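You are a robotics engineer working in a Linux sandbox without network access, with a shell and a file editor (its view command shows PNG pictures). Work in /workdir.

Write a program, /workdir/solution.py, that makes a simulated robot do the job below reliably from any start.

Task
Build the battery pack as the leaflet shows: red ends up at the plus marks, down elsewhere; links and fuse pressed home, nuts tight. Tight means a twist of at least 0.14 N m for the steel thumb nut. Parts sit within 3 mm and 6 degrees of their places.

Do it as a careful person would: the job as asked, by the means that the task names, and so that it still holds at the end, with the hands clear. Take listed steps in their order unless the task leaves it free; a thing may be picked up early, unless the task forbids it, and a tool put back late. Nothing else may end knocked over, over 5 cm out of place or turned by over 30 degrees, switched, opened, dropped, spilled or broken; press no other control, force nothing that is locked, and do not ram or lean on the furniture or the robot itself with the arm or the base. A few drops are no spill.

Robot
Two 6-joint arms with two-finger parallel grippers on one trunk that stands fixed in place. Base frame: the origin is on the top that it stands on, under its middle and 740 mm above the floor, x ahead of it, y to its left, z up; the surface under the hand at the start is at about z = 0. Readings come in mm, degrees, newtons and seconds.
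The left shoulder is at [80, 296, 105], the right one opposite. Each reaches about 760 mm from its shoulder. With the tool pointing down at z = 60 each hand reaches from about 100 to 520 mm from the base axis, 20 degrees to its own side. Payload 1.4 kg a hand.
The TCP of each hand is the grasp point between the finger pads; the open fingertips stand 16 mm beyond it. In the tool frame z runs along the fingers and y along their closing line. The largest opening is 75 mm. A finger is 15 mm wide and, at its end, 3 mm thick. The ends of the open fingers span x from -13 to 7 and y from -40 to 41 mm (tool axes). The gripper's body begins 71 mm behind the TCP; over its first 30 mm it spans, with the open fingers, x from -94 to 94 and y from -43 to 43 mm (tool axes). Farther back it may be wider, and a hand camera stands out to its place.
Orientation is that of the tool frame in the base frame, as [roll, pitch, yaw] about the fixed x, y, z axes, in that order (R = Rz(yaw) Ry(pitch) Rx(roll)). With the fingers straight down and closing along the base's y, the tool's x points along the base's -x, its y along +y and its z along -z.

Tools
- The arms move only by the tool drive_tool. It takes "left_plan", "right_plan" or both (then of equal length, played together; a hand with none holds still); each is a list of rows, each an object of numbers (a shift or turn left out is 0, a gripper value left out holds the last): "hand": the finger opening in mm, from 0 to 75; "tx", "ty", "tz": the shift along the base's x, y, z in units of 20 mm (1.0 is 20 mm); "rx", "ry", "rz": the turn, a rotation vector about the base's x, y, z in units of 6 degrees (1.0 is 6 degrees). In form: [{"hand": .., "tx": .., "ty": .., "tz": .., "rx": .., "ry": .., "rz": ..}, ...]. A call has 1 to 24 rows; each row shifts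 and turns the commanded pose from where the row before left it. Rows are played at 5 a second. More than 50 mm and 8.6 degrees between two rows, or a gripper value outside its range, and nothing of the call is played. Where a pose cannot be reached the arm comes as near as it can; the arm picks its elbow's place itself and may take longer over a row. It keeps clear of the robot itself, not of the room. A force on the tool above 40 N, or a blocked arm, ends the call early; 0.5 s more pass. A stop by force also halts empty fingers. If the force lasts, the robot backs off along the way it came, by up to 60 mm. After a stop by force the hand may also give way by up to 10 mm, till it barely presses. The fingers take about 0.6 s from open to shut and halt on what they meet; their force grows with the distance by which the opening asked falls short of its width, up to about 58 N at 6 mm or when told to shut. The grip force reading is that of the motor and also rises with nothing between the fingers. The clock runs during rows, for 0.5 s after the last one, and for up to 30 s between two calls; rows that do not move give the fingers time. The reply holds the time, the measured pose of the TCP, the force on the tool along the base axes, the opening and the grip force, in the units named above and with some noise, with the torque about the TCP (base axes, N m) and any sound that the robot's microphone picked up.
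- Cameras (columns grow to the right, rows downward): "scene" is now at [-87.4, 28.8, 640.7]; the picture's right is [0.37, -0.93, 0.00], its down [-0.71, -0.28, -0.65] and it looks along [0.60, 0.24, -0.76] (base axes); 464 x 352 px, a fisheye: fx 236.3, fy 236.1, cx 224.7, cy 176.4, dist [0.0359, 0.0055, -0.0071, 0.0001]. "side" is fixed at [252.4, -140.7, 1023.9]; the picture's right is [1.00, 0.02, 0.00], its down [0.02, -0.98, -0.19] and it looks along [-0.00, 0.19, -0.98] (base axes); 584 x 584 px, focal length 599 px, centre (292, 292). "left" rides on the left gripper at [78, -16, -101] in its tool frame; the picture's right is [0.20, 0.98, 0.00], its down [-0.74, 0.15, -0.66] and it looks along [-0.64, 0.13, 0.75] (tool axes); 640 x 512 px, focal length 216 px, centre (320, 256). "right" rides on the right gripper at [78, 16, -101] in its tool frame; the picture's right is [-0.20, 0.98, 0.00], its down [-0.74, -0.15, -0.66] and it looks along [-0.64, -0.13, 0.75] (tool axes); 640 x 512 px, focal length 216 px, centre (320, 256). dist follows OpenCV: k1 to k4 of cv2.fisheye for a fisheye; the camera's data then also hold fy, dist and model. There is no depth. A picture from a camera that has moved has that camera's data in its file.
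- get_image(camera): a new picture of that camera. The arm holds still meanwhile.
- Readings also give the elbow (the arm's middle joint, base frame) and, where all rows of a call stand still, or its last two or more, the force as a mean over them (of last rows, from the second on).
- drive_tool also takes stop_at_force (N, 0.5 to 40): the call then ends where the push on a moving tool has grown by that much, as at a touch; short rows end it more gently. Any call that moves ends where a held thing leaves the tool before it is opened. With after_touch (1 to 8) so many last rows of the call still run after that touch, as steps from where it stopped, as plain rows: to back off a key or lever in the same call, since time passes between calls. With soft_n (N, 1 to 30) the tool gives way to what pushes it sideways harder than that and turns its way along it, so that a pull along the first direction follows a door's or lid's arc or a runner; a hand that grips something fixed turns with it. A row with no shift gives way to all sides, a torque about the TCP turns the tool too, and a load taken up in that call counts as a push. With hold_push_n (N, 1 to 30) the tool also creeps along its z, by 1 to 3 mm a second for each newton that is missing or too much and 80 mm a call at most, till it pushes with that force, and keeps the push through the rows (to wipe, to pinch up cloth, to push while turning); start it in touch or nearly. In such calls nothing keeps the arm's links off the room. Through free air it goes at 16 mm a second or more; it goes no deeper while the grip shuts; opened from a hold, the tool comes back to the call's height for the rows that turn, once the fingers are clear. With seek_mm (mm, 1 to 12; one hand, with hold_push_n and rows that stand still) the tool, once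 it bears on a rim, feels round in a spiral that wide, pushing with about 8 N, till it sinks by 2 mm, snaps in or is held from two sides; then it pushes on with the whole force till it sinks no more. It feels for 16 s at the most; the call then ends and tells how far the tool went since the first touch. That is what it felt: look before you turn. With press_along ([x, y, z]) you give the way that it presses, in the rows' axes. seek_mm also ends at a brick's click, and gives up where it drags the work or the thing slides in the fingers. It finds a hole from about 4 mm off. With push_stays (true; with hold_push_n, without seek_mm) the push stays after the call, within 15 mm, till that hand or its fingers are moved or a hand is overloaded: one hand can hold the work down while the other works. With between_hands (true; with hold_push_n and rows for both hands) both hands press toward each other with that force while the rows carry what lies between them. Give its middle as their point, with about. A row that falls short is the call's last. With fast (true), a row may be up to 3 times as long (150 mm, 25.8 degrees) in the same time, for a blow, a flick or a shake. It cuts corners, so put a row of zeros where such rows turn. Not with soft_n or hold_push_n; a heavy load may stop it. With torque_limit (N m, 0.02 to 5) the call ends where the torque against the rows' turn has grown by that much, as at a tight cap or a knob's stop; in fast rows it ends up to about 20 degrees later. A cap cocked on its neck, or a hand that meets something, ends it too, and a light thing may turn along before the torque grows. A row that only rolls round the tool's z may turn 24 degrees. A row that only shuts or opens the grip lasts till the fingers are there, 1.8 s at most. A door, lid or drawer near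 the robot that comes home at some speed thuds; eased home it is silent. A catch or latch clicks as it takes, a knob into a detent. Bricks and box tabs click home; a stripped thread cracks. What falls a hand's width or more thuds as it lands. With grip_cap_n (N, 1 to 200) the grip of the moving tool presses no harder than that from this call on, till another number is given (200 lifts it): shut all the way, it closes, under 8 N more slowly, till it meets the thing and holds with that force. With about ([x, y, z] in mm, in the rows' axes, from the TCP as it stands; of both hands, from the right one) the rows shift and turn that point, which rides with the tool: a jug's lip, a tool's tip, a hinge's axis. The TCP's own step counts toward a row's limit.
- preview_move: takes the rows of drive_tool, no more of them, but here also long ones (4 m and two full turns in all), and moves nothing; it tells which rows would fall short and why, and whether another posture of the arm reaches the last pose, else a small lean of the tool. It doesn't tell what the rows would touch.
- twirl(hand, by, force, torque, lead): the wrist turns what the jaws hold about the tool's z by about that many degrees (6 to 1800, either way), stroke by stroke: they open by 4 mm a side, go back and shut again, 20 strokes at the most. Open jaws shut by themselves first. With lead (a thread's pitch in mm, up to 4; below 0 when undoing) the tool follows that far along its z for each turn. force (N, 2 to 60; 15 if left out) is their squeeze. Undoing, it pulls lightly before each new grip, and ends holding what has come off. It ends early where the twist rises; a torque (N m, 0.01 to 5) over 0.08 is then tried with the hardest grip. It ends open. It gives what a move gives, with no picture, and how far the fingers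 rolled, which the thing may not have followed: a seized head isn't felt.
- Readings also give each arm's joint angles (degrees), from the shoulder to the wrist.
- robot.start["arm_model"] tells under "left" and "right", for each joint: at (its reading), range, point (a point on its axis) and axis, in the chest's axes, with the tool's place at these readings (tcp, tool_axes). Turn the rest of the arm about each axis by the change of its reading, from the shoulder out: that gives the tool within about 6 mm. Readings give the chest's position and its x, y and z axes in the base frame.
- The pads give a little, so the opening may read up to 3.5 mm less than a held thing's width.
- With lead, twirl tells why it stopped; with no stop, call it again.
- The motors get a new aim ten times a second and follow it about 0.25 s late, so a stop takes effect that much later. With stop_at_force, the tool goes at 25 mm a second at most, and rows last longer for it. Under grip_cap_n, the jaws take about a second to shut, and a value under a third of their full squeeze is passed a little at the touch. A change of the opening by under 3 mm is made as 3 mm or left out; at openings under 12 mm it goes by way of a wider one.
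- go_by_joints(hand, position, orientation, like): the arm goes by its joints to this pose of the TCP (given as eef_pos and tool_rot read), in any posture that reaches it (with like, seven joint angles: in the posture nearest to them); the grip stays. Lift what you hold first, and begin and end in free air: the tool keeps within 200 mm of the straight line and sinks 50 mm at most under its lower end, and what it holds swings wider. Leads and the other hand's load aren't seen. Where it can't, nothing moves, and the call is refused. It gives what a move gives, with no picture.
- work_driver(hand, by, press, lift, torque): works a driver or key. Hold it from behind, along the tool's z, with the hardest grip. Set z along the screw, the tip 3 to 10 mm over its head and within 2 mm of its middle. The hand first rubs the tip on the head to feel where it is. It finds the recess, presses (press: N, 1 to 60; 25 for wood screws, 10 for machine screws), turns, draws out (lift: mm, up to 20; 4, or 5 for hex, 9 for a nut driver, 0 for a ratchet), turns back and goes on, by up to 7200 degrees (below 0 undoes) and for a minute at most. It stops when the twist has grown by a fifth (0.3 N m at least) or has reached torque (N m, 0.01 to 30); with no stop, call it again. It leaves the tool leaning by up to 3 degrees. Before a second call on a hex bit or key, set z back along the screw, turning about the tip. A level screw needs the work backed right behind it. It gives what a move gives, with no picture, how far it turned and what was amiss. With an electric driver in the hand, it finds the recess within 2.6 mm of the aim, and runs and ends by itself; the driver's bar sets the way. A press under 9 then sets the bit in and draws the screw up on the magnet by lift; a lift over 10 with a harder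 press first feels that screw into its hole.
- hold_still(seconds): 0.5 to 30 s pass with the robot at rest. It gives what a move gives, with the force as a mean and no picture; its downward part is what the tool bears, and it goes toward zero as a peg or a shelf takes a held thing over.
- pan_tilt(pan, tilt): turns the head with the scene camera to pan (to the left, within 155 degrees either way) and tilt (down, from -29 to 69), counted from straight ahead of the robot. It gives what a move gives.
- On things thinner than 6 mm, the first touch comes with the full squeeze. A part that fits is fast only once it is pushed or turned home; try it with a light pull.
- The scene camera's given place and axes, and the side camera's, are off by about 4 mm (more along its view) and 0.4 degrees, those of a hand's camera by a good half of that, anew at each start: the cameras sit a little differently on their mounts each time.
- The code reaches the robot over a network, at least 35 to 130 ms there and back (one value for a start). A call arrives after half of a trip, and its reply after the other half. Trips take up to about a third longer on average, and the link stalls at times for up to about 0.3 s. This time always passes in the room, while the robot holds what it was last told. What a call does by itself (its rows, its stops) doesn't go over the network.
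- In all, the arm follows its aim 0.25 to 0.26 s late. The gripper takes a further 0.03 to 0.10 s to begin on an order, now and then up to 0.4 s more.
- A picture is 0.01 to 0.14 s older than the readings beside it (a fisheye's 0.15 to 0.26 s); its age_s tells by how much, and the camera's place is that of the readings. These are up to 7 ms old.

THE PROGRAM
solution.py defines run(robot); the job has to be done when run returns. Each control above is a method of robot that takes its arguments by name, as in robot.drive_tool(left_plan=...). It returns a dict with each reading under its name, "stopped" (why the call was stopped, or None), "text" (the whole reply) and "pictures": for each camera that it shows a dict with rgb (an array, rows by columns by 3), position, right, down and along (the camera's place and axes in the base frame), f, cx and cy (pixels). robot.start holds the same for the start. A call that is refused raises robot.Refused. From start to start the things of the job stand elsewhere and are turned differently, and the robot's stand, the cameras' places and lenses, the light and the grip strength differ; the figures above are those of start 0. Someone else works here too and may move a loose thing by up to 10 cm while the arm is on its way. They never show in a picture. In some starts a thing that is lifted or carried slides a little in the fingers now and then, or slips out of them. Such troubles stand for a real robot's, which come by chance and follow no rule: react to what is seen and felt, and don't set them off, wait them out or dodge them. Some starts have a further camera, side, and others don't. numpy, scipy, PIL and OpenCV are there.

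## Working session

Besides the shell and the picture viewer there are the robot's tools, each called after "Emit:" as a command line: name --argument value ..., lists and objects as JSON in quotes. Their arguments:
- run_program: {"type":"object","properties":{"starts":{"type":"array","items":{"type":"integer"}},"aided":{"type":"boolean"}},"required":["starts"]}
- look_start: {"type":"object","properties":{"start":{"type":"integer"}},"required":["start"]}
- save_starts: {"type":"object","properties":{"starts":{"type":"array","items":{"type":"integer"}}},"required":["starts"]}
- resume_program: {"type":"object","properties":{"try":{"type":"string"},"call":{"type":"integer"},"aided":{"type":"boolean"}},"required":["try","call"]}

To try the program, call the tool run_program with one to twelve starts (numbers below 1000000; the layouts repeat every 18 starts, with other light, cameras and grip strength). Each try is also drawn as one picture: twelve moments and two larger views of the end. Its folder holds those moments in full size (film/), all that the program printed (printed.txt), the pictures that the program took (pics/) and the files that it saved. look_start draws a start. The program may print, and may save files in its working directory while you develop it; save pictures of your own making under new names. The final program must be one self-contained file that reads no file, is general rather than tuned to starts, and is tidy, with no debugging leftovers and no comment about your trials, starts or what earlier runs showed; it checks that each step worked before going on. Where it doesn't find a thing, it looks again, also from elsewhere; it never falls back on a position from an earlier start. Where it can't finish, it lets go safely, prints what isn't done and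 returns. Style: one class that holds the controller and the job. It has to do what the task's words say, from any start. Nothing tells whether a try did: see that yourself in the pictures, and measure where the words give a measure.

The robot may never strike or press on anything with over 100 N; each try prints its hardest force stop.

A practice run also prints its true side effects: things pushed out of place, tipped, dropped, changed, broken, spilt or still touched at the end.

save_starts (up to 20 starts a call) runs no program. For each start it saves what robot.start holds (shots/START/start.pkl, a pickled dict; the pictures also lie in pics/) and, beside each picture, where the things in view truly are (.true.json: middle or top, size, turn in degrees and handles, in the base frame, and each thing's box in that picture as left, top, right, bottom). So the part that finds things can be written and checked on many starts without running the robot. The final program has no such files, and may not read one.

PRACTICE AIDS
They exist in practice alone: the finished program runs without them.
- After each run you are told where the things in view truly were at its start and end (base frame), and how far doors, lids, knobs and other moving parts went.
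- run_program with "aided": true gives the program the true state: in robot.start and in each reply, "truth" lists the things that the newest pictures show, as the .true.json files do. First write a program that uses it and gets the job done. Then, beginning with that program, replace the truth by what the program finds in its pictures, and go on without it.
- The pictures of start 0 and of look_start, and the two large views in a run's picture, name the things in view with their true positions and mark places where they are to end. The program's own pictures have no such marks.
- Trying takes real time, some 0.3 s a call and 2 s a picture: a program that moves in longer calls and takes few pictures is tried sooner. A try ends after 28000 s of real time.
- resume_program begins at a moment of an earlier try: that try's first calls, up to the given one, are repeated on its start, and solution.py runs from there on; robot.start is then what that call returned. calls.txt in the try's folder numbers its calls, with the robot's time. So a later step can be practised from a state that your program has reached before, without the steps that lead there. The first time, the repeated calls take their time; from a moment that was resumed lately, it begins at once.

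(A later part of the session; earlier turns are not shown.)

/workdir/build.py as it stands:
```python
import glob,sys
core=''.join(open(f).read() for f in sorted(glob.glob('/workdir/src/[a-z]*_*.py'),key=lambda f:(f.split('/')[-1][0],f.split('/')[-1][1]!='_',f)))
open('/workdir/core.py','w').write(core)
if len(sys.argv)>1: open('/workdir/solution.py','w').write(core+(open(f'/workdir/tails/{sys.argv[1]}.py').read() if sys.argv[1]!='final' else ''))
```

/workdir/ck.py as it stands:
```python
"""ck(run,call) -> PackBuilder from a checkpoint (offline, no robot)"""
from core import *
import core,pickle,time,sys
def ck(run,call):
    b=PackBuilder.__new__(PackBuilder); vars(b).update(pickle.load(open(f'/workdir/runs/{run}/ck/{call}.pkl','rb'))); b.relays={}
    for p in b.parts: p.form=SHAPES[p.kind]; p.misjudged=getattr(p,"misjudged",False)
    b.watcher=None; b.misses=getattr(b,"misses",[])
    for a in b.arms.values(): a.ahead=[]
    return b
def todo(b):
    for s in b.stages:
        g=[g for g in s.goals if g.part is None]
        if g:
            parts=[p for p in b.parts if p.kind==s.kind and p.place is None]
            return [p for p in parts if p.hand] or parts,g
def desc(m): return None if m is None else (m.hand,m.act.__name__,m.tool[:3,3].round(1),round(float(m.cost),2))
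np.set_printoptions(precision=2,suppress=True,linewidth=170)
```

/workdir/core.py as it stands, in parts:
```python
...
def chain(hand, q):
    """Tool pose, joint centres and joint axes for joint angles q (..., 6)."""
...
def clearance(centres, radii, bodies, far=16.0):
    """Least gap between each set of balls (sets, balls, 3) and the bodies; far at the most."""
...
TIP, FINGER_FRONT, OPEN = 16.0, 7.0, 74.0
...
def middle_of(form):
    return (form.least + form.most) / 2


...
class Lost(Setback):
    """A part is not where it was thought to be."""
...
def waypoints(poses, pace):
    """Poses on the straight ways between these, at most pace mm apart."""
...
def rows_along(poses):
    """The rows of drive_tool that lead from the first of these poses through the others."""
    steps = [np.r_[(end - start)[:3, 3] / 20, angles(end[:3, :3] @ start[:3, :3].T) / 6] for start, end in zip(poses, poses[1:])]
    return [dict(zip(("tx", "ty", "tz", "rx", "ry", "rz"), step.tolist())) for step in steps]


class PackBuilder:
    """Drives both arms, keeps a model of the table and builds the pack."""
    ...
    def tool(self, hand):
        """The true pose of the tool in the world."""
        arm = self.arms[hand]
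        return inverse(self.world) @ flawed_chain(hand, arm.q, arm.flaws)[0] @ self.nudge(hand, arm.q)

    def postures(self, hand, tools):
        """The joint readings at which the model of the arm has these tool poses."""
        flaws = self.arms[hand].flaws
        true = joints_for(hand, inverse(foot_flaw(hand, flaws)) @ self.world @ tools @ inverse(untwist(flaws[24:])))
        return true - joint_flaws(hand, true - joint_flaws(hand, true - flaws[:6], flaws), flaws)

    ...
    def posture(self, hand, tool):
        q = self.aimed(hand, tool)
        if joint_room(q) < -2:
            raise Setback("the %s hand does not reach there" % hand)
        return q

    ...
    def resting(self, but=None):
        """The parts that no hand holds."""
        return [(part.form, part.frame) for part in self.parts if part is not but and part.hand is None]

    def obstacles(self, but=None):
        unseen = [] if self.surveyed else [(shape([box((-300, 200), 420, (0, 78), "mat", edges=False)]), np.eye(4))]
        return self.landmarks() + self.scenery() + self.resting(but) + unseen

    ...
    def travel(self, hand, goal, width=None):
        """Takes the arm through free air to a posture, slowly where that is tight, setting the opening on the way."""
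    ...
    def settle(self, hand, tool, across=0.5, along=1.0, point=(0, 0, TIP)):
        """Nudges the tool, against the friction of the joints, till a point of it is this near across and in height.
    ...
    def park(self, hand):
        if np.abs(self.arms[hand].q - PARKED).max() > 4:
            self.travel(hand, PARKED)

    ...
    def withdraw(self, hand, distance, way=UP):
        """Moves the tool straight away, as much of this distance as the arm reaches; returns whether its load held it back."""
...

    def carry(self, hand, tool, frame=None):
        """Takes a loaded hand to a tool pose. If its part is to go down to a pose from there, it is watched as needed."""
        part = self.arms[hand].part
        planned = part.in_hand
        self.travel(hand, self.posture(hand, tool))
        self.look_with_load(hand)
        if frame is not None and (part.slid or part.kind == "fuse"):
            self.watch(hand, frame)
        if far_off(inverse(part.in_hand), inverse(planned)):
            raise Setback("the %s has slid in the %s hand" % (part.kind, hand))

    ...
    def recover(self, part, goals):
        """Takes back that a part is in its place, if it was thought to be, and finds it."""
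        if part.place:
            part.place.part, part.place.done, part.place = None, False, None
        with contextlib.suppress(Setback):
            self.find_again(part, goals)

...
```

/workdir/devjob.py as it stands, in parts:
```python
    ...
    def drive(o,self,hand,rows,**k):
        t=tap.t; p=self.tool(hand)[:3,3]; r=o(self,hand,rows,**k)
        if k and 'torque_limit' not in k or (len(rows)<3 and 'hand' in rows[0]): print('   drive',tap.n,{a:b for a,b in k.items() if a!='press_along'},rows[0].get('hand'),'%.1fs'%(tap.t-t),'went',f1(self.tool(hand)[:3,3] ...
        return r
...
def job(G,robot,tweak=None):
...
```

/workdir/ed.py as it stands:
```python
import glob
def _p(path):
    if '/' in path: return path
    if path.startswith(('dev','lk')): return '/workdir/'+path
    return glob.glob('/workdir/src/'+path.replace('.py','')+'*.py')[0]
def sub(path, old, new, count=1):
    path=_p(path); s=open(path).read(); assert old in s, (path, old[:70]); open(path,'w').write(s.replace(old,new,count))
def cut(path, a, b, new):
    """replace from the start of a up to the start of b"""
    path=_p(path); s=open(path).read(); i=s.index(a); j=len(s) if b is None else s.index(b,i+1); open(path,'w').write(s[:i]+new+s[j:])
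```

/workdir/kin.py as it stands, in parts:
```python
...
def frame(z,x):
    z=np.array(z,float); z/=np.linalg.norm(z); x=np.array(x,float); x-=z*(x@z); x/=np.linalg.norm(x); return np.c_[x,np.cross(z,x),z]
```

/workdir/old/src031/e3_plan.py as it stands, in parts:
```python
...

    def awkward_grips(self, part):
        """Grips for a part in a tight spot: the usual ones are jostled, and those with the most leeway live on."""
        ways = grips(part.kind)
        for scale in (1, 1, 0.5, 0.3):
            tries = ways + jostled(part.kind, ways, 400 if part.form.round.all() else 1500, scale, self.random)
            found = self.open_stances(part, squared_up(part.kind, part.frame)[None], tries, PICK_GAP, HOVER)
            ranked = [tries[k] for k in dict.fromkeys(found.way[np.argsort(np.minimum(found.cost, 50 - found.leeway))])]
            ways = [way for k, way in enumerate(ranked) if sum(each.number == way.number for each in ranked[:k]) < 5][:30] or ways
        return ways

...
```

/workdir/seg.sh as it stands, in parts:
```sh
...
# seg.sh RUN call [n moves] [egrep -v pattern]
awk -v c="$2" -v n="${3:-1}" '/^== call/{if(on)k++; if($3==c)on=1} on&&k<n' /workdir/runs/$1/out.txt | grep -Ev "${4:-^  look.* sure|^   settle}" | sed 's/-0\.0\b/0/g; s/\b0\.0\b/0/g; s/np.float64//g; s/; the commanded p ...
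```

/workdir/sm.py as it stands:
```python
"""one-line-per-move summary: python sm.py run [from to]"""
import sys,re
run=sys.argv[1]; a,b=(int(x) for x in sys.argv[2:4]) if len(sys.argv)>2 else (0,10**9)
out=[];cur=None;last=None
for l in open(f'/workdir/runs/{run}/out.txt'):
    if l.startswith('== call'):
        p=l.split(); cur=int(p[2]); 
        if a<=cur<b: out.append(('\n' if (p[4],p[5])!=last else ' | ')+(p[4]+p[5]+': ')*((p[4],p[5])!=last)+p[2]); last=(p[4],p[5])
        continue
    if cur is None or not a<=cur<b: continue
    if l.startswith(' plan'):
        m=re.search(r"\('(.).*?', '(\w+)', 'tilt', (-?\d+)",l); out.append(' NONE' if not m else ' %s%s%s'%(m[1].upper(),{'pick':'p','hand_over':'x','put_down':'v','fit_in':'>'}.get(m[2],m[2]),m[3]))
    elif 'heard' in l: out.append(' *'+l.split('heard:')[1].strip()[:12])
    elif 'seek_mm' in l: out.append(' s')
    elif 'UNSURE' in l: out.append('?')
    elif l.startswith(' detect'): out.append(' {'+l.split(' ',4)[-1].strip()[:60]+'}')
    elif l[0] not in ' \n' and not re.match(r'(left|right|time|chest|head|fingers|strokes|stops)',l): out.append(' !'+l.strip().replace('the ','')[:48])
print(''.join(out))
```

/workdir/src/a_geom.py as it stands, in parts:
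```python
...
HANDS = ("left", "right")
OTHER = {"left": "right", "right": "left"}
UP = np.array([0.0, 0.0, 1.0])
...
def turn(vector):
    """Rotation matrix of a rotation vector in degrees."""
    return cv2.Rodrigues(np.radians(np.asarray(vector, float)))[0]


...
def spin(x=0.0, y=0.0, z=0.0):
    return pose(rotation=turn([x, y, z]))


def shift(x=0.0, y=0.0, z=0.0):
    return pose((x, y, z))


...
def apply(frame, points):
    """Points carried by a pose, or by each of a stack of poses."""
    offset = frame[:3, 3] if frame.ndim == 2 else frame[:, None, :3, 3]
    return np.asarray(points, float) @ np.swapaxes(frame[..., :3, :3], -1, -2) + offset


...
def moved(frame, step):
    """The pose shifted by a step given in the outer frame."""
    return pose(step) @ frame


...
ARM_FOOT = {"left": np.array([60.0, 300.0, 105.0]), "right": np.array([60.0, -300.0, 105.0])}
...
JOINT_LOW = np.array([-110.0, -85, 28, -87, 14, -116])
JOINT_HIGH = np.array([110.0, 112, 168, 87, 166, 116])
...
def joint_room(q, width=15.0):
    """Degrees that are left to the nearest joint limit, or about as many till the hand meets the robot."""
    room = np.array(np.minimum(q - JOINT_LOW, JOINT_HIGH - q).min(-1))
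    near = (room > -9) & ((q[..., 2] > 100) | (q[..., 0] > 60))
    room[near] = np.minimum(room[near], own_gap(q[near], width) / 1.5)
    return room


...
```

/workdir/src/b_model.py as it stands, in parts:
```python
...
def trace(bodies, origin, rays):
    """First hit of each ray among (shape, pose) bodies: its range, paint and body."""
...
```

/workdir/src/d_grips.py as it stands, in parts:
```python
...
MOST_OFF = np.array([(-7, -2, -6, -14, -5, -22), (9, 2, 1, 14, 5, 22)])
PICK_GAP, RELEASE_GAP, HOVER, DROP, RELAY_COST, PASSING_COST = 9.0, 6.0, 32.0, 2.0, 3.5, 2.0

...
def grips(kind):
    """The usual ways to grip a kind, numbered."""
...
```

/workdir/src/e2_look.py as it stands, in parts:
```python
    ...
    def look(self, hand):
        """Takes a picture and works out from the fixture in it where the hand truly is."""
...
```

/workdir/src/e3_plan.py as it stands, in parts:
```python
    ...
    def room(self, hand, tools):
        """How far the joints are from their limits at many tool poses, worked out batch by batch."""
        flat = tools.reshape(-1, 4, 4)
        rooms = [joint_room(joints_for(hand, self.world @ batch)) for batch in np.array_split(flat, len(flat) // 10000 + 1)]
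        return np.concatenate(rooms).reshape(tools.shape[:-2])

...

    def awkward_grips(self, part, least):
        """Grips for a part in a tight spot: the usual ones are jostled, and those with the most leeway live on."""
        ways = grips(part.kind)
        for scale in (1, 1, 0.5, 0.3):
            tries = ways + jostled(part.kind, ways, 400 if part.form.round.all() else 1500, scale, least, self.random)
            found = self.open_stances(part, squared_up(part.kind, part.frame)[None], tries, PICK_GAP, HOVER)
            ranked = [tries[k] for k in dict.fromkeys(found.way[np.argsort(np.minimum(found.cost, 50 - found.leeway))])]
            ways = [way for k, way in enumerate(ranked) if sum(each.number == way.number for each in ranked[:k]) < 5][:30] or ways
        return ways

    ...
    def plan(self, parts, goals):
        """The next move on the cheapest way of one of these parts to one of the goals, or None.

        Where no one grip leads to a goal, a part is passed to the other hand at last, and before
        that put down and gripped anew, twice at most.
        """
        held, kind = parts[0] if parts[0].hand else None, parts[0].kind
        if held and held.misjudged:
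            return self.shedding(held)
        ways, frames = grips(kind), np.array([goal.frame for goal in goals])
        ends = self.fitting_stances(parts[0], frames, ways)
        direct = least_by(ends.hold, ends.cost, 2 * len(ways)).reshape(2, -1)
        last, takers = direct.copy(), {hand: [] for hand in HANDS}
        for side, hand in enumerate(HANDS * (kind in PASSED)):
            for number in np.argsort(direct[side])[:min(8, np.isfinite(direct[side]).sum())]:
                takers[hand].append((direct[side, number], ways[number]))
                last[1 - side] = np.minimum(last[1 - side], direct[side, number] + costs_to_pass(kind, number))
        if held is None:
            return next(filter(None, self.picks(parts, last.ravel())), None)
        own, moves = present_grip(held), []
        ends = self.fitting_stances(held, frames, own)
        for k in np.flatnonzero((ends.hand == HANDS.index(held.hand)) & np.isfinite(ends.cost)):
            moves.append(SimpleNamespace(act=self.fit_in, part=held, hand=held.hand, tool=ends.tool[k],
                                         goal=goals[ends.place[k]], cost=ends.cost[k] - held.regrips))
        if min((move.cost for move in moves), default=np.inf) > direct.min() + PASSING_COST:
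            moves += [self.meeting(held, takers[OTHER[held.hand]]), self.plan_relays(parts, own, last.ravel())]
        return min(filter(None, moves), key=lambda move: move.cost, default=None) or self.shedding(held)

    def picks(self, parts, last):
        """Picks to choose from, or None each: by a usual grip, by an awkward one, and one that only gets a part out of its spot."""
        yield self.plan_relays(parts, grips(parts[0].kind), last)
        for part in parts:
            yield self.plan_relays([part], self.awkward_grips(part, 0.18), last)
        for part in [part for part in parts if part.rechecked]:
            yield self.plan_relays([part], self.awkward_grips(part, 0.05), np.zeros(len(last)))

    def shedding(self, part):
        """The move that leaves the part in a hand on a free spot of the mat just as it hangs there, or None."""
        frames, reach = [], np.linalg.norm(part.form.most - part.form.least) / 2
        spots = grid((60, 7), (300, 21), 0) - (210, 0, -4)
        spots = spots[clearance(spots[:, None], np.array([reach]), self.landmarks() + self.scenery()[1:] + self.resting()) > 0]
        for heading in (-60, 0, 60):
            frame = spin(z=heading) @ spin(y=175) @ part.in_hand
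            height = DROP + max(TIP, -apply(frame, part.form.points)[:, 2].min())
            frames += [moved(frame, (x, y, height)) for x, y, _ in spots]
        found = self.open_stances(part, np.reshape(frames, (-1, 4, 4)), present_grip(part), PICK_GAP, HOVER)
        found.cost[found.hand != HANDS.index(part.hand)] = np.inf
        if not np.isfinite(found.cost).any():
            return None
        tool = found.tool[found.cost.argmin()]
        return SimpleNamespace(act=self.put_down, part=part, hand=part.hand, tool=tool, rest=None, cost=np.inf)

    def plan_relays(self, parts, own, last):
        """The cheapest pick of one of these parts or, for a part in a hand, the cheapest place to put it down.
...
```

View /workdir/v/tmp.png

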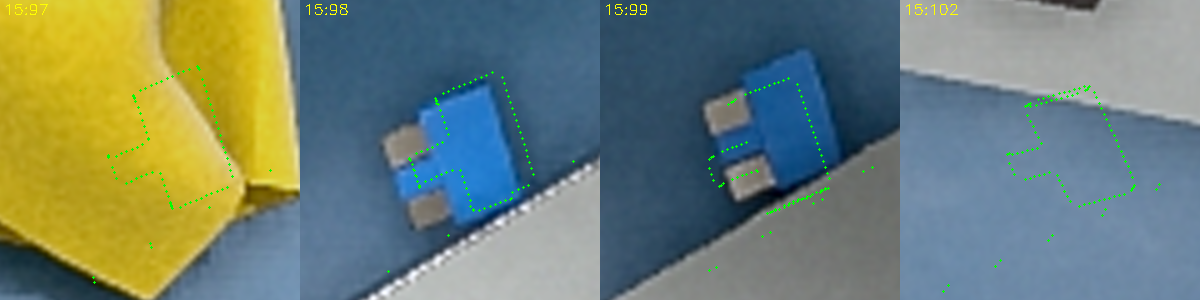

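```bash
cd /workdir && grep -n -A6 "def misgiving" src/e2_look.py; grep -n -A14 "^def clearance" src/*.py | cut -c1-170; grep -n -A16 "^def joint_room" src/a_geom.py; cat > /tmp/x.py <<'E'
import sys; sys.path.insert(0,'/workdir')
from ed import *
sub('e3_','def awkward_grips(self, part, least):','def awkward_grips(self, part):')
sub('e3_','else 1500, scale, least, self.random)','else 1500, scale, self.random)')
cut('e3_','    def picks(self, parts, last):','    def shedding(self, part):','''    def openings(self, parts, last):
        """First moves, or None each: picks by usual grips, picks by awkward ones, and pushes out of tight spots."""
        yield self.plan_relays(parts, grips(parts[0].kind), last)
        yield from (self.plan_relays([part], self.awkward_grips(part), last) for part in parts)
        yield from (self.shoving(part) for part in parts if part.rechecked)

    def shoving(self, part, count=12000):
        """The move that pushes a part to a freer spot with the shut fingertips, or None."""
        points, bodies = apply(part.frame, part.form.points[::len(part.form.points) // 60]), self.obstacles(part)
        middle, floor = apply(part.frame, middle_of(part.form)), max(0, points[:, 2].min())
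        heading, lean, yaw, height = self.random.uniform((0, 165, 0, 1.5), (2 * np.pi, 215, 360, 4), (count, 4)).T
        ways, tools = np.c_[np.cos(heading), np.sin(heading), np.zeros(count)], np.tile(np.eye(4), (count, 1, 1))
        tips = middle * (1, 1, 0) + np.outer(floor + height, UP) + ways * ((ways @ (points - middle).T).min(1)[:, None] - 9)
        tools[:, :3, :3] = Rotation.from_euler("yz", np.c_[lean, yaw], degrees=True).as_matrix()
        tools[:, :3, 3] = tips - TIP * tools[:, :3, 2]
        walls = [body for body in bodies if apply(body[1], body[0].most)[2] > floor + 3]
        moves = []
        for hand in HANDS:
            some = np.flatnonzero(self.room(hand, tools) > 2)
            for step, near in [(0 * UP, self.resting()), (HOVER * UP, []), (SHOVE * ways, []), (SHOVE * ways / 2, [])]:
                q = self.postures(hand, moved(tools, step)[some])
                some = some[(joint_room(q) > 4) & (self.gaps(hand, q, 0, bodies + near) > 1)]
            for k in some[:300]:
                gaps = clearance(points + np.linspace(0, SHOVE, 5)[:, None, None] * ways[k], np.zeros(len(points)), walls)
                from_foot = np.hypot(*(apply(self.world, middle + SHOVE * ways[k]) - ARM_FOOT[hand])[:2])
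                if gaps.min() > min(gaps[0], 1) - 0.5:
                    moves.append(SimpleNamespace(act=self.shove, part=part, hand=hand, tool=tools[k], way=ways[k],
                                                 cost=4 * height[k] - min(gaps[-1], 15) - min(from_foot, 150) / 2))
        return min(moves, key=lambda move: move.cost, default=None)

''')
sub('e3_','self.picks(parts','self.openings(parts')
sub('d_','PICK_GAP, RELEASE_GAP, HOVER, DROP, RELAY_COST, PASSING_COST = 9.0, 6.0, 32.0, 2.0, 3.5, 2.0','PICK_GAP, RELEASE_GAP, HOVER, DROP, SHOVE = 9.0, 6.0, 32.0, 2.0, 42.0\nRELAY_COST, PASSING_COST = 3.5, 2.0')
sub('e4_','''    def carry(self, hand, tool, frame=None):''','''    def shove(self, move):
        """Pushes a part along with the shut fingertips; it has to be found again after that."""
        hand, part = move.hand, move.part
        self.park(OTHER[hand])
        self.travel(hand, self.posture(hand, moved(move.tool, HOVER * UP)), 0)
        for step in [HOVER * UP, 12 * UP, *np.linspace(0, SHOVE, 5)[:, None] * move.way]:
            self.look(hand)
            if self.settle(hand, moved(move.tool, step), 1.2, 0.8):
                break
        self.withdraw(hand, HOVER)
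        part.frame = moved(part.frame, step * (0.8, 0.8, 0))
        raise Lost(part, "the %s had to be pushed out of its spot" % part.kind)

    def carry(self, hand, tool, frame=None):''')
E
python /tmp/x.py; python build.py mix; grep -n -A4 "^def moved" src/a_geom.py; grep -c "def shedding" src/e3_plan.py; cat > /tmp/a.py <<'E'
import sys; sys.path.insert(0,'/workdir')
from ck import *
import resource
for r,c in [(31,1365),(31,1371),(31,1443),(31,1590),(32,1609),(32,1683),(32,2211)]:
    b=ck('0%d_start115'%r,c); parts,g=todo(b); t=time.time(); m=b.shoving(parts[0]); print(c,parts[0].frame[:3,0],desc(m),m and (m.way,m.tool[:3,2],m.tool[:3,0],apply(m.tool,(0,0,16))),round(time.time()-t),resource.getrusage(0).ru_maxrss//1000)
E
python /tmp/a.py| sed 's/np.float64//g; s/array//g'
```

```text
155:    def misgiving(self, point):
156-        """How much less a part is believed to be at a point, for the picks that failed there."""
157-        return 0.07 * min(4, sum(np.linalg.norm(point - miss) < 15 for miss in self.misses))
158-
159-    def detect(self, views, kinds, rechecked=False):
160-        """Adds the parts that are missing from the model and that these views show."""
161-        for kind in kinds:
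src/b_model.py:126:def clearance(centres, radii, bodies, far=16.0):
src/b_model.py-127-    """Least gap between each set of balls (sets, balls, 3) and the bodies; far at the most."""
src/b_model.py-128-    gaps = np.full(len(centres), far)
src/b_model.py-129-    low, high = centres - (radii[:, None] + far), centres + (radii[:, None] + far)
src/b_model.py-130-    set_low, set_high = low.min(1), high.max(1)
src/b_model.py-131-    for form, frame in bodies:
src/b_model.py-132-        middle = apply(frame, (form.least + form.most) / 2)
src/b_model.py-133-        half = np.abs(frame[:3, :3]) @ (form.most - form.least) / 2
src/b_model.py-134-        sets = np.flatnonzero(((set_low < middle + half) & (set_high > middle - half)).all(1) & (gaps > -20))
src/b_model.py-135-        if len(sets):
src/b_model.py-136-            row, ball = np.nonzero(((low[sets] < middle + half) & (high[sets] > middle - half)).all(2))
src/b_model.py-137-            local = (centres[sets[row], ball] - frame[:3, 3]) @ frame[:3, :3]
src/b_model.py-138-            np.minimum.at(gaps, sets[row], distance_to(form, local) - radii[ball])
src/b_model.py-139-    return gaps
src/b_model.py-140-
216:def joint_room(q, width=15.0):
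217-    """Degrees that are left to the nearest joint limit, or about as many till the hand meets the robot."""
218-    room = np.array(np.minimum(q - JOINT_LOW, JOINT_HIGH - q).min(-1))
219-    near = (room > -9) & ((q[..., 2] > 100) | (q[..., 0] > 60))
220-    room[near] = np.minimum(room[near], own_gap(q[near], width) / 1.5)
221-    return room
222-
223-
224-# How the true arm departs from its readings. Each joint has an offset, a scale error and a sag
225-# under the hand's weight; the foot is shifted and tilted; the tool sits a little askew.
226-FLAW_SPREAD = np.array([3.0] * 6 + [0.7] * 6 + [0.3, 0.3, 0.3, 0.5, 0.5, 0.3]
227-                       + [7, 7, 5, 1.3, 1.3, 0.3] + [1.5, 1.5, 1.5, 0.3, 0.3, 0.3])
228-
229-
230-def flaw_terms(hand, q):
231-    """What the offset, the scale error and the sag of each joint are multiplied by."""
232-    tool, centres, lines = chain(hand, q)
94:def moved(frame, step):
95-    """The pose shifted by a step given in the outer frame."""
96-    return pose(step) @ frame
97-
98-
1Traceback (most recent call last):
  File "/tmp/a.py", line 5, in <module>
    b=ck('0%d_start115'%r,c); parts,g=todo(b); t=time.time(); m=b.shoving(parts[0]); print(c,parts[0].frame[:3,0],desc(m),m and (m.way,m.tool[:3,2],m.tool[:3,0],apply(m.tool,(0,0,16))),round(time.time()-t),resource.getrusage(0).ru_maxrss//1000)
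                                                                ~~~~~~~~~^^^^^^^^^^
  File "/workdir/core.py", line 2101, in shoving
    q = self.postures(hand, moved(tools, step)[some])
                            ~~~~~^^^^^^^^^^^^^
  File "/workdir/core.py", line 96, in moved
    return pose(step) @ frame
           ~~~~^^^^^^
  File "/workdir/core.py", line 35, in pose
    result[:3, :3], result[:3, 3] = rotation, at
                    ~~~~~~^^^^^^^
ValueError: could not broadcast input array from shape (12000,3) into shape (3,)
```

```bash
cd /workdir && cat > /tmp/x.py <<'E'
import sys; sys.path.insert(0,'/workdir')
from ed import *
cut('e3_','    def shoving(self, part, count=12000):','    def shedding(self, part):','''    def shoving(self, part):
        """The move that pushes a part with the shut fingertips to a freer spot, farther from the arms' feet; or None."""
        points, bodies = apply(part.frame, part.form.points[::len(part.form.points) // 60]), self.obstacles(part)
        middle, floor, options = apply(part.frame, middle_of(part.form)), max(0, points[:, 2].min()), []
        walls = [(form, frame) for form, frame in bodies if apply(frame, form.points)[:, 2].max() > floor + 3]
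        for way in [turn(heading * UP)[:, 0] for heading in range(0, 360, 10)]:
            gaps = clearance(points + np.linspace(0, SHOVE, 9)[:, None, None] * way, np.zeros(len(points)), walls)
            from_feet = min(np.hypot(*(apply(self.world, middle + SHOVE * way) - ARM_FOOT[hand])[:2]) for hand in HANDS)
            if gaps.min() > min(gaps[0], 1) - 0.5:
                options.append((gaps[-1] + min(from_feet, 150) + self.random.uniform(0, 5), way))
        leaning = np.array([spin(z=yaw) @ spin(y=lean) @ shift(z=-TIP) for lean in (185, 175, 195, 205) for yaw in range(0, 360, 10)])
        for (_, way), height, hand in itertools.product(sorted(options, key=lambda option: -option[0]), (2.0, 3.5), HANDS):
            tools = moved(leaning, middle * (1, 1, 0) + (floor + height) * UP + (((points - middle) @ way).min() - 11) * way)
            for step, near in ((0 * UP, self.resting()), (HOVER * UP, []), (SHOVE * way, []), (SHOVE * way / 2, [])):
                q = self.postures(hand, moved(tools, step))
                tools = tools[(joint_room(q) > 4) & (self.gaps(hand, q, 0, bodies + near) > 1)]
                if not len(tools):
                    break
            else:
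                return SimpleNamespace(act=self.shove, part=part, hand=hand, way=way, cost=np.inf,
                                       tool=tools[np.abs(tools[:, :3, 1] @ way).argmax()])
        return None

''')
E
python /tmp/x.py; python build.py mix; python /tmp/a.py| sed 's/np.float64//g; s/array//g'; grep -n "ARM_FOOT =" src/a_geom.py
```

```text
145:ARM_FOOT = {"left": np.array([60.0, 300.0, 105.0]), "right": np.array([60.0, -300.0, 105.0])}Traceback (most recent call last):
  File "/tmp/a.py", line 5, in <module>
    b=ck('0%d_start115'%r,c); parts,g=todo(b); t=time.time(); m=b.shoving(parts[0]); print(c,parts[0].frame[:3,0],desc(m),m and (m.way,m.tool[:3,2],m.tool[:3,0],apply(m.tool,(0,0,16))),round(time.time()-t),resource.getrusage(0).ru_maxrss//1000)
                                                                ~~~~~~~~~^^^^^^^^^^
  File "/workdir/core.py", line 2091, in shoving
    walls = [(form, frame) for form, frame in bodies if apply(frame, form.points)[:, 2].max() > floor + 3]
                                                        ~~~~~~~~~~~~~~~~~~~~~~~~~~~~~~~~~~~^^
    return umr_maximum(a, axis, None, out, keepdims, initial, where)
ValueError: zero-size array to reduction operation maximum which has no identity
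```

```bash
cd /workdir && cat > /tmp/x.py <<'E'
import sys; sys.path.insert(0,'/workdir')
from ed import *
sub('e3_','if apply(frame, form.points)[:, 2].max() > floor + 3]','if apply(frame, [form.least, form.most])[:, 2].max() > floor + 3]')
E
python /tmp/x.py; python build.py mix; python /tmp/a.py| sed 's/np.float64//g; s/array//g'
```

```text
1365 [-0.76  0.26 -0.59] None None 3 93
1371 [-0.88  0.19 -0.43] None None 3 93
1443 [-0.78  0.17 -0.61] None None 3 93
1590 [-0.88  0.19 -0.43] None None 3 93
1609 [-0.99  0.15 -0.  ] None None 3 93
1683 [-0.99  0.15 -0.  ] None None 3 93
2211 [-0.99  0.17 -0.  ] None None 3 93
```

```bash
cd /workdir && cat > /tmp/b.py <<'E'
import sys; sys.path.insert(0,'/workdir')
from ck import *
b=ck('032_start115',1609); parts,g=todo(b); p=parts[0]
for at in [(-141,-176,2),(-145,-176,2),(-141,-150,2),(-141,-134,2),(-141,-114,2)]:
  print(at)
  for lean in (165,175,185,195,205,215):
    row=[]
    for yaw in (-120,-90,-60,-40,-20,0,20):
        T=moved(spin(z=yaw)@spin(y=lean)@shift(z=-TIP),at)[None]; q=b.postures('right',T); row.append('%3.0f/%4.1f'%(joint_room(q)[0],b.gaps('right',q,0,b.obstacles(p))[0]))
    print('  ',lean,' '.join(row))
print(q,JOINT_LOW,JOINT_HIGH)
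E
python /tmp/b.py; sed -n '/^def own_gap/,/^def joint_room/p' src/a_geom.py
```

```text
(-141, -176, 2)
   165 -15/-38.0 -10/-21.2  -5/-25.4  -6/-24.5  -5/-20.9 -14/-46.8 -20/-47.8
   175 -29/-37.4  -4/-20.6  -2/-17.7  -0/-10.4  -2/-30.6 -20/-43.0 -34/-43.0
   185 -21/-37.0  -2/-21.0   3/-6.7   7/-7.6  -1/-28.0 -17/-28.0 -30/-28.0
   195 -24/-38.0  -7/-16.9   9/-0.7  15/-7.4   5/-17.1  -9/-17.1 -17/-17.1
   205 -34/-37.9  -9/-9.7  15/-2.5  19/-4.0   9/-4.0  -0/-7.5  -6/-9.4
   215 -26/-30.7  -7/-2.5  21/-10.7  19/-10.7  14/-7.9   7/-9.4   2/-9.4
(-145, -176, 2)
   165 -15/-41.5 -11/-25.2  -8/-29.3  -8/-28.5  -7/-22.5 -12/-43.2 -19/-43.8
   175 -29/-41.2  -6/-24.5  -5/-21.6  -3/-14.3  -2/-30.4 -19/-43.0 -32/-43.0
   185 -21/-40.0  -5/-25.0   0/-10.6   5/-9.5  -2/-28.0 -17/-28.0 -32/-28.0
   195 -24/-41.2 -10/-20.6   6/ 1.2  12/-10.3   3/-17.1 -11/-17.1 -19/-17.1
   205 -31/-40.4 -12/-13.0  13/-1.2  17/-2.6   7/-6.5  -2/-9.6  -8/-10.6
   215 -25/-30.7  -9/-4.0  20/-10.7  19/-10.7  12/-7.9   5/-7.9   1/-7.9
(-141, -150, 2)
   165 -28/-41.9 -19/-20.8   1/-15.4  -1/-19.4  -1/-17.3  -5/-28.9 -21/-53.4
   175 -14/-50.5 -15/-20.6   2/-14.2   3/-10.2   5/-4.6  -8/-36.6 -27/-43.0
   185 -27/-47.9  -8/-21.3   4/-9.0   8/-0.5  12/-9.2  -5/-28.0 -19/-28.0
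   195 -24/-41.6  -8/-21.4   8/-0.7  15/-2.0  16/-5.8   3/-17.1  -9/-17.1
   205 -33/-40.4 -10/-20.0  13/-2.5  22/-4.0  19/-4.0   9/-4.0   1/-19.5
   215 -26/-30.7  -8/-15.5  19/-6.7  20/-9.9  18/-8.7  15/-6.8   9/-26.6
(-141, -134, 2)
   165 -35/-36.3 -22/-21.4   2/-7.4   4/-11.4   3/-11.9   2/-15.1 -18/-50.2
   175 -24/-51.5 -19/-21.1   6/-7.5   7/-5.4   9/ 0.9   0/-20.9 -21/-43.0
   185 -27/-46.5 -13/-20.4   7/-5.8  11/-0.5  16/-1.2   4/-19.7 -13/-28.0
   195 -24/-41.5  -8/-21.3  10/-0.7  17/-2.0  23/-3.4  11/-9.1  -2/-17.1
   205 -33/-42.7 -11/-21.3  14/-2.5  23/-4.0  22/-4.0  16/-4.0   7/-25.1
   215 -26/-38.5  -8/-20.4  19/-10.7  21/-10.7  18/-7.9  16/-9.4  14/-27.2
(-141, -114, 2)
   165 -42/-26.3 -13/-17.8   1/ 0.6  11/ 0.6  10/-1.1  10/ 0.6 -11/-35.2
   175 -34/-42.0 -22/-21.4   5/ 1.6  13/ 1.6  15/ 1.1  11/-1.0 -11/-34.7
   185 -23/-45.8 -17/-20.7  12/ 1.7  17/-0.5  21/-1.2  15/-1.2  -3/-24.5
   195 -24/-43.3  -9/-21.1  15/-0.7  21/-2.0  27/-3.4  21/-12.2   9/-6.5
   205 -33/-51.7 -11/-21.4  17/-2.5  26/-4.0  23/-4.0  21/-11.5  16/-18.4
   215 -25/-50.1  -9/-20.8  21/-6.7  23/-8.3  19/-9.4  16/-14.4  14/-29.1
[[ 28.25  20.82 123.17  72.72  84.89   5.84]] [-110.  -85.   28.  -87.   14. -116.] [110. 112. 168.  87. 166. 116.]
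def own_gap(q, width):
    """Clearance of a hand, at postures (n, 6), from its own upper arm and shoulder and from both arms' feet."""
    tool, centres, _ = chain("right", q)
    side = np.vstack([np.linspace((6, width / 2 + 1.5, 17, 0), (-8, width / 2 + 8.5, -65, 20), 4), (-77, 45, -62, 21)])
    balls = np.vstack([(84, 18, -108, 18), side, side * (1, -1, 1, 1)])
    points, (foot, shoulder, elbow), gaps = apply(tool, balls[:, :3]), (centres[:, k, None] for k in range(3)), []
    feet = [(foot + (11, y - 76, -64), foot + (11, y + 76, -64), radius) for y, radius in ((0, 34.5), (600, 45))]
    for start, end, radius in [(shoulder, elbow, 40), (shoulder, shoulder + 3 * UP, 49)] + feet:
        line = end - start
        share = np.clip(((points - start) * line).sum(2) / (line ** 2).sum(2), 0, 1)
        gaps.append(np.linalg.norm(points - start - share[..., None] * line, axis=2) - balls[:, 3] - radius)
    return np.min(gaps, axis=(0, 2))


def joint_room(q, width=15.0):
```

```bash
cd /workdir && cat > /tmp/x.py <<'E'
import sys; sys.path.insert(0,'/workdir')
from ed import *
cut('e3_','    def shoving(self, part):','    def shedding(self, part):','''    def dragging(self, part):
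        """The move that drags a part under the shut fingertips to a freer spot, farther from the arms' feet; or None."""
        points, bodies = apply(part.frame, part.form.points[::len(part.form.points) // 60]), self.obstacles(part)
        middle, options = apply(part.frame, middle_of(part.form)), []
        walls = [(form, frame) for form, frame in bodies
                 if apply(frame, [form.least, form.most])[:, 2].max() > max(0, points[:, 2].min()) + 3]
        for way in [turn(heading * UP)[:, 0] for heading in range(0, 360, 10)]:
            gaps = clearance(points + np.linspace(0, DRAG, 9)[:, None, None] * way, np.zeros(len(points)), walls)
            from_feet = min(np.hypot(*(apply(self.world, middle + DRAG * way) - ARM_FOOT[hand])[:2]) for hand in HANDS)
            if gaps.min() > min(gaps[0], 1) - 0.5:
                options.append((gaps[-1] + min(from_feet, 150) / 2 + self.random.uniform(0, 4), way))
        top = middle + (100 - trace([(part.form, part.frame)], middle + 100 * UP, -UP[None])[0][0]) * UP
        for (_, way), lean, hand in itertools.product(sorted(options, key=lambda option: -option[0]), (5, -5, 15), HANDS):
            tools = moved([spin(z=yaw) @ spin(y=180 + lean) @ shift(z=-TIP) for yaw in range(0, 360, 10)], top)
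            path = [self.postures(hand, moved(tools, step)) for step in (HOVER * UP, 0 * UP, DRAG * way / 2, DRAG * way)]
            leeway = np.min([np.minimum(joint_room(q) - 3, self.gaps(hand, q, 0, bodies)) for q in path], axis=0)
            if leeway.max() > 1:
                return SimpleNamespace(act=self.drag, part=part, hand=hand, tool=tools[leeway.argmax()], way=way, cost=np.inf)
        return None

''')
sub('e3_','self.shoving(','self.dragging(')
sub('e3_','and pushes out of tight','and drags out of tight')
sub('d_','DROP, SHOVE = 9.0, 6.0, 32.0, 2.0, 42.0','DROP, DRAG = 9.0, 6.0, 32.0, 2.0, 55.0')
cut('e4_','    def shove(self, move):','    def carry(self, hand, tool, frame=None):','''    def drag(self, move):
        """Presses lightly on a part with the shut fingertips and draws it along; it has to be found again after that."""
        hand, part = move.hand, move.part
        self.park(OTHER[hand])
        self.travel(hand, self.posture(hand, moved(move.tool, HOVER * UP)), 0)
        for height in (HOVER, 14, 4):
            self.look(hand)
            if self.settle(hand, moved(move.tool, height * UP), 1.2, 1.5):
                break
        else:
            ends = chain(hand, self.postures(hand, np.array([move.tool, moved(move.tool, DRAG * move.way)])))[0]
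            self.drive(hand, [{}] * 6 + rows_along(waypoints(list(ends), 4)), hold_push_n=2, press_along=[0, 0, -1])
            part.frame = moved(part.frame, (self.tool(hand) - move.tool)[:3, 3] * (0.8, 0.8, 0))
        self.withdraw(hand, HOVER)
        raise Lost(part, "the %s had to be dragged out of its spot" % part.kind)

''')
E
python /tmp/x.py; python build.py mix; sed -i 's/b.shoving/b.dragging/' /tmp/a.py; python /tmp/a.py| sed 's/np.float64//g; s/array//g'; grep -n -A3 "^def trace" src/b_model.py; sed -n 22,26p devjob.py; grep -n "pick" sm.py
```

```text
1365 [-0.76  0.26 -0.59] ('right', 'drag', ([-135.6, -154.9,   27.5]), inf) (([-0.34,  0.94,  0.  ]), ([-0.08,  0.04, -1.  ]), ([-0.86,  0.5 ,  0.09]), ([-136.79, -154.22,   11.53])) 0 93
1371 [-0.88  0.19 -0.43] ('right', 'drag', ([-137.6, -157.1,   25.2]), inf) (([-0.34,  0.94,  0.  ]), ([-0.2 ,  0.17, -0.97]), ([-0.74,  0.62,  0.26]), ([-140.74, -154.48,    9.78])) 0 93
1443 [-0.78  0.17 -0.61] ('right', 'drag', ([-138.2, -157.2,   27.6]), inf) (([-0.17,  0.98,  0.  ]), ([-0.2 ,  0.17, -0.97]), ([-0.74,  0.62,  0.26]), ([-141.35, -154.51,   12.18])) 0 93
1590 [-0.88  0.19 -0.43] ('right', 'drag', ([-137.3, -157.1,   25.2]), inf) (([-0.34,  0.94,  0.  ]), ([-0.2 ,  0.17, -0.97]), ([-0.74,  0.62,  0.26]), ([-140.42, -154.4 ,    9.75])) 0 93
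1609 [-0.99  0.15 -0.  ] ('right', 'drag', ([-139.8, -157.3,   21.5]), inf) (([0., 1., 0.]), ([-0.07,  0.06, -1.  ]), ([-0.76,  0.64,  0.09]), ([-140.82, -156.39,    5.52])) 1 93
1683 [-0.99  0.15 -0.  ] ('right', 'drag', ([-139.8, -157.1,   21.4]), inf) (([0., 1., 0.]), ([-0.07,  0.06, -1.  ]), ([-0.76,  0.64,  0.09]), ([-140.87, -156.23,    5.51])) 1 93
2211 [-0.99  0.17 -0.  ] ('right', 'drag', ([-139.7, -157.1,   21.5]), inf) (([0., 1., 0.]), ([-0.07,  0.06, -1.  ]), ([-0.76,  0.64,  0.09]), ([-140.73, -156.23,    5.56])) 1 93
91:def trace(bodies, origin, rays):
92-    """First hit of each ray among (shape, pose) bodies: its range, paint and body."""
93-    reach, paint, which = np.full(len(rays), 1e5), np.zeros(len(rays), int), np.full(len(rays), -1)
94-    for number, (form, frame) in enumerate(bodies):
    def plan(o,self,parts,goals,*a,**k):
        t=time.process_time(); m=o(self,parts,goals,*a,**k)
        print(' plan %.1fs'%(time.process_time()-t),None if m is None else (m.hand,m.act.__name__,'tilt',tilt(m.tool),f1(m.tool[:3,3]),'cost %.1f'%m.cost,hasattr(m,'grip') and 'w%.0f'%m.grip.width+' awkward'*bool(np.any(getattr(m.grip,'off',0))))); return m
    def look(o,self,hand):
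        before=self.tool(hand); v=o(self,hand); v.pic=tap.npic
12:        m=re.search(r"\('(.).*?', '(\w+)', 'tilt', (-?\d+)",l); out.append(' NONE' if not m else ' %s%s%s'%(m[1].upper(),{'pick':'p','hand_over':'x','put_down':'v','fit_in':'>'}.get(m[2],m[2]),m[3]))
```

```bash
cd /workdir && cat > tails/drag.py <<'E'

import sys; sys.path.insert(0,'/workdir')
from devjob import *
class Done(Exception): pass
def tweak(b):
    n=int(os.getcwd().split('start')[-1])
    if n%18!=7:
        for kind in ('link','nut','spacer','cell'):
            p=min((p for p in b.parts if p.kind==kind),key=lambda p:(abs(p.frame[2,2])>.5)*1000+p.frame[0,3])
            m=b.dragging(p); print('DRAG',kind,apply(p.frame,middle_of(p.form)),m and m.way)
            if m:
                try: m.act(m)
                except Lost: b.recover(p,[])
        raise Done
    b.stages=b.stages[-1:]
    def fit_in(self,move): raise Done
    PackBuilder.fit_in=fit_in
@logged
def run(robot):
    with contextlib.suppress(Done): job(globals(),robot,tweak)
E
python build.py drag
```

```text
(no output)
```

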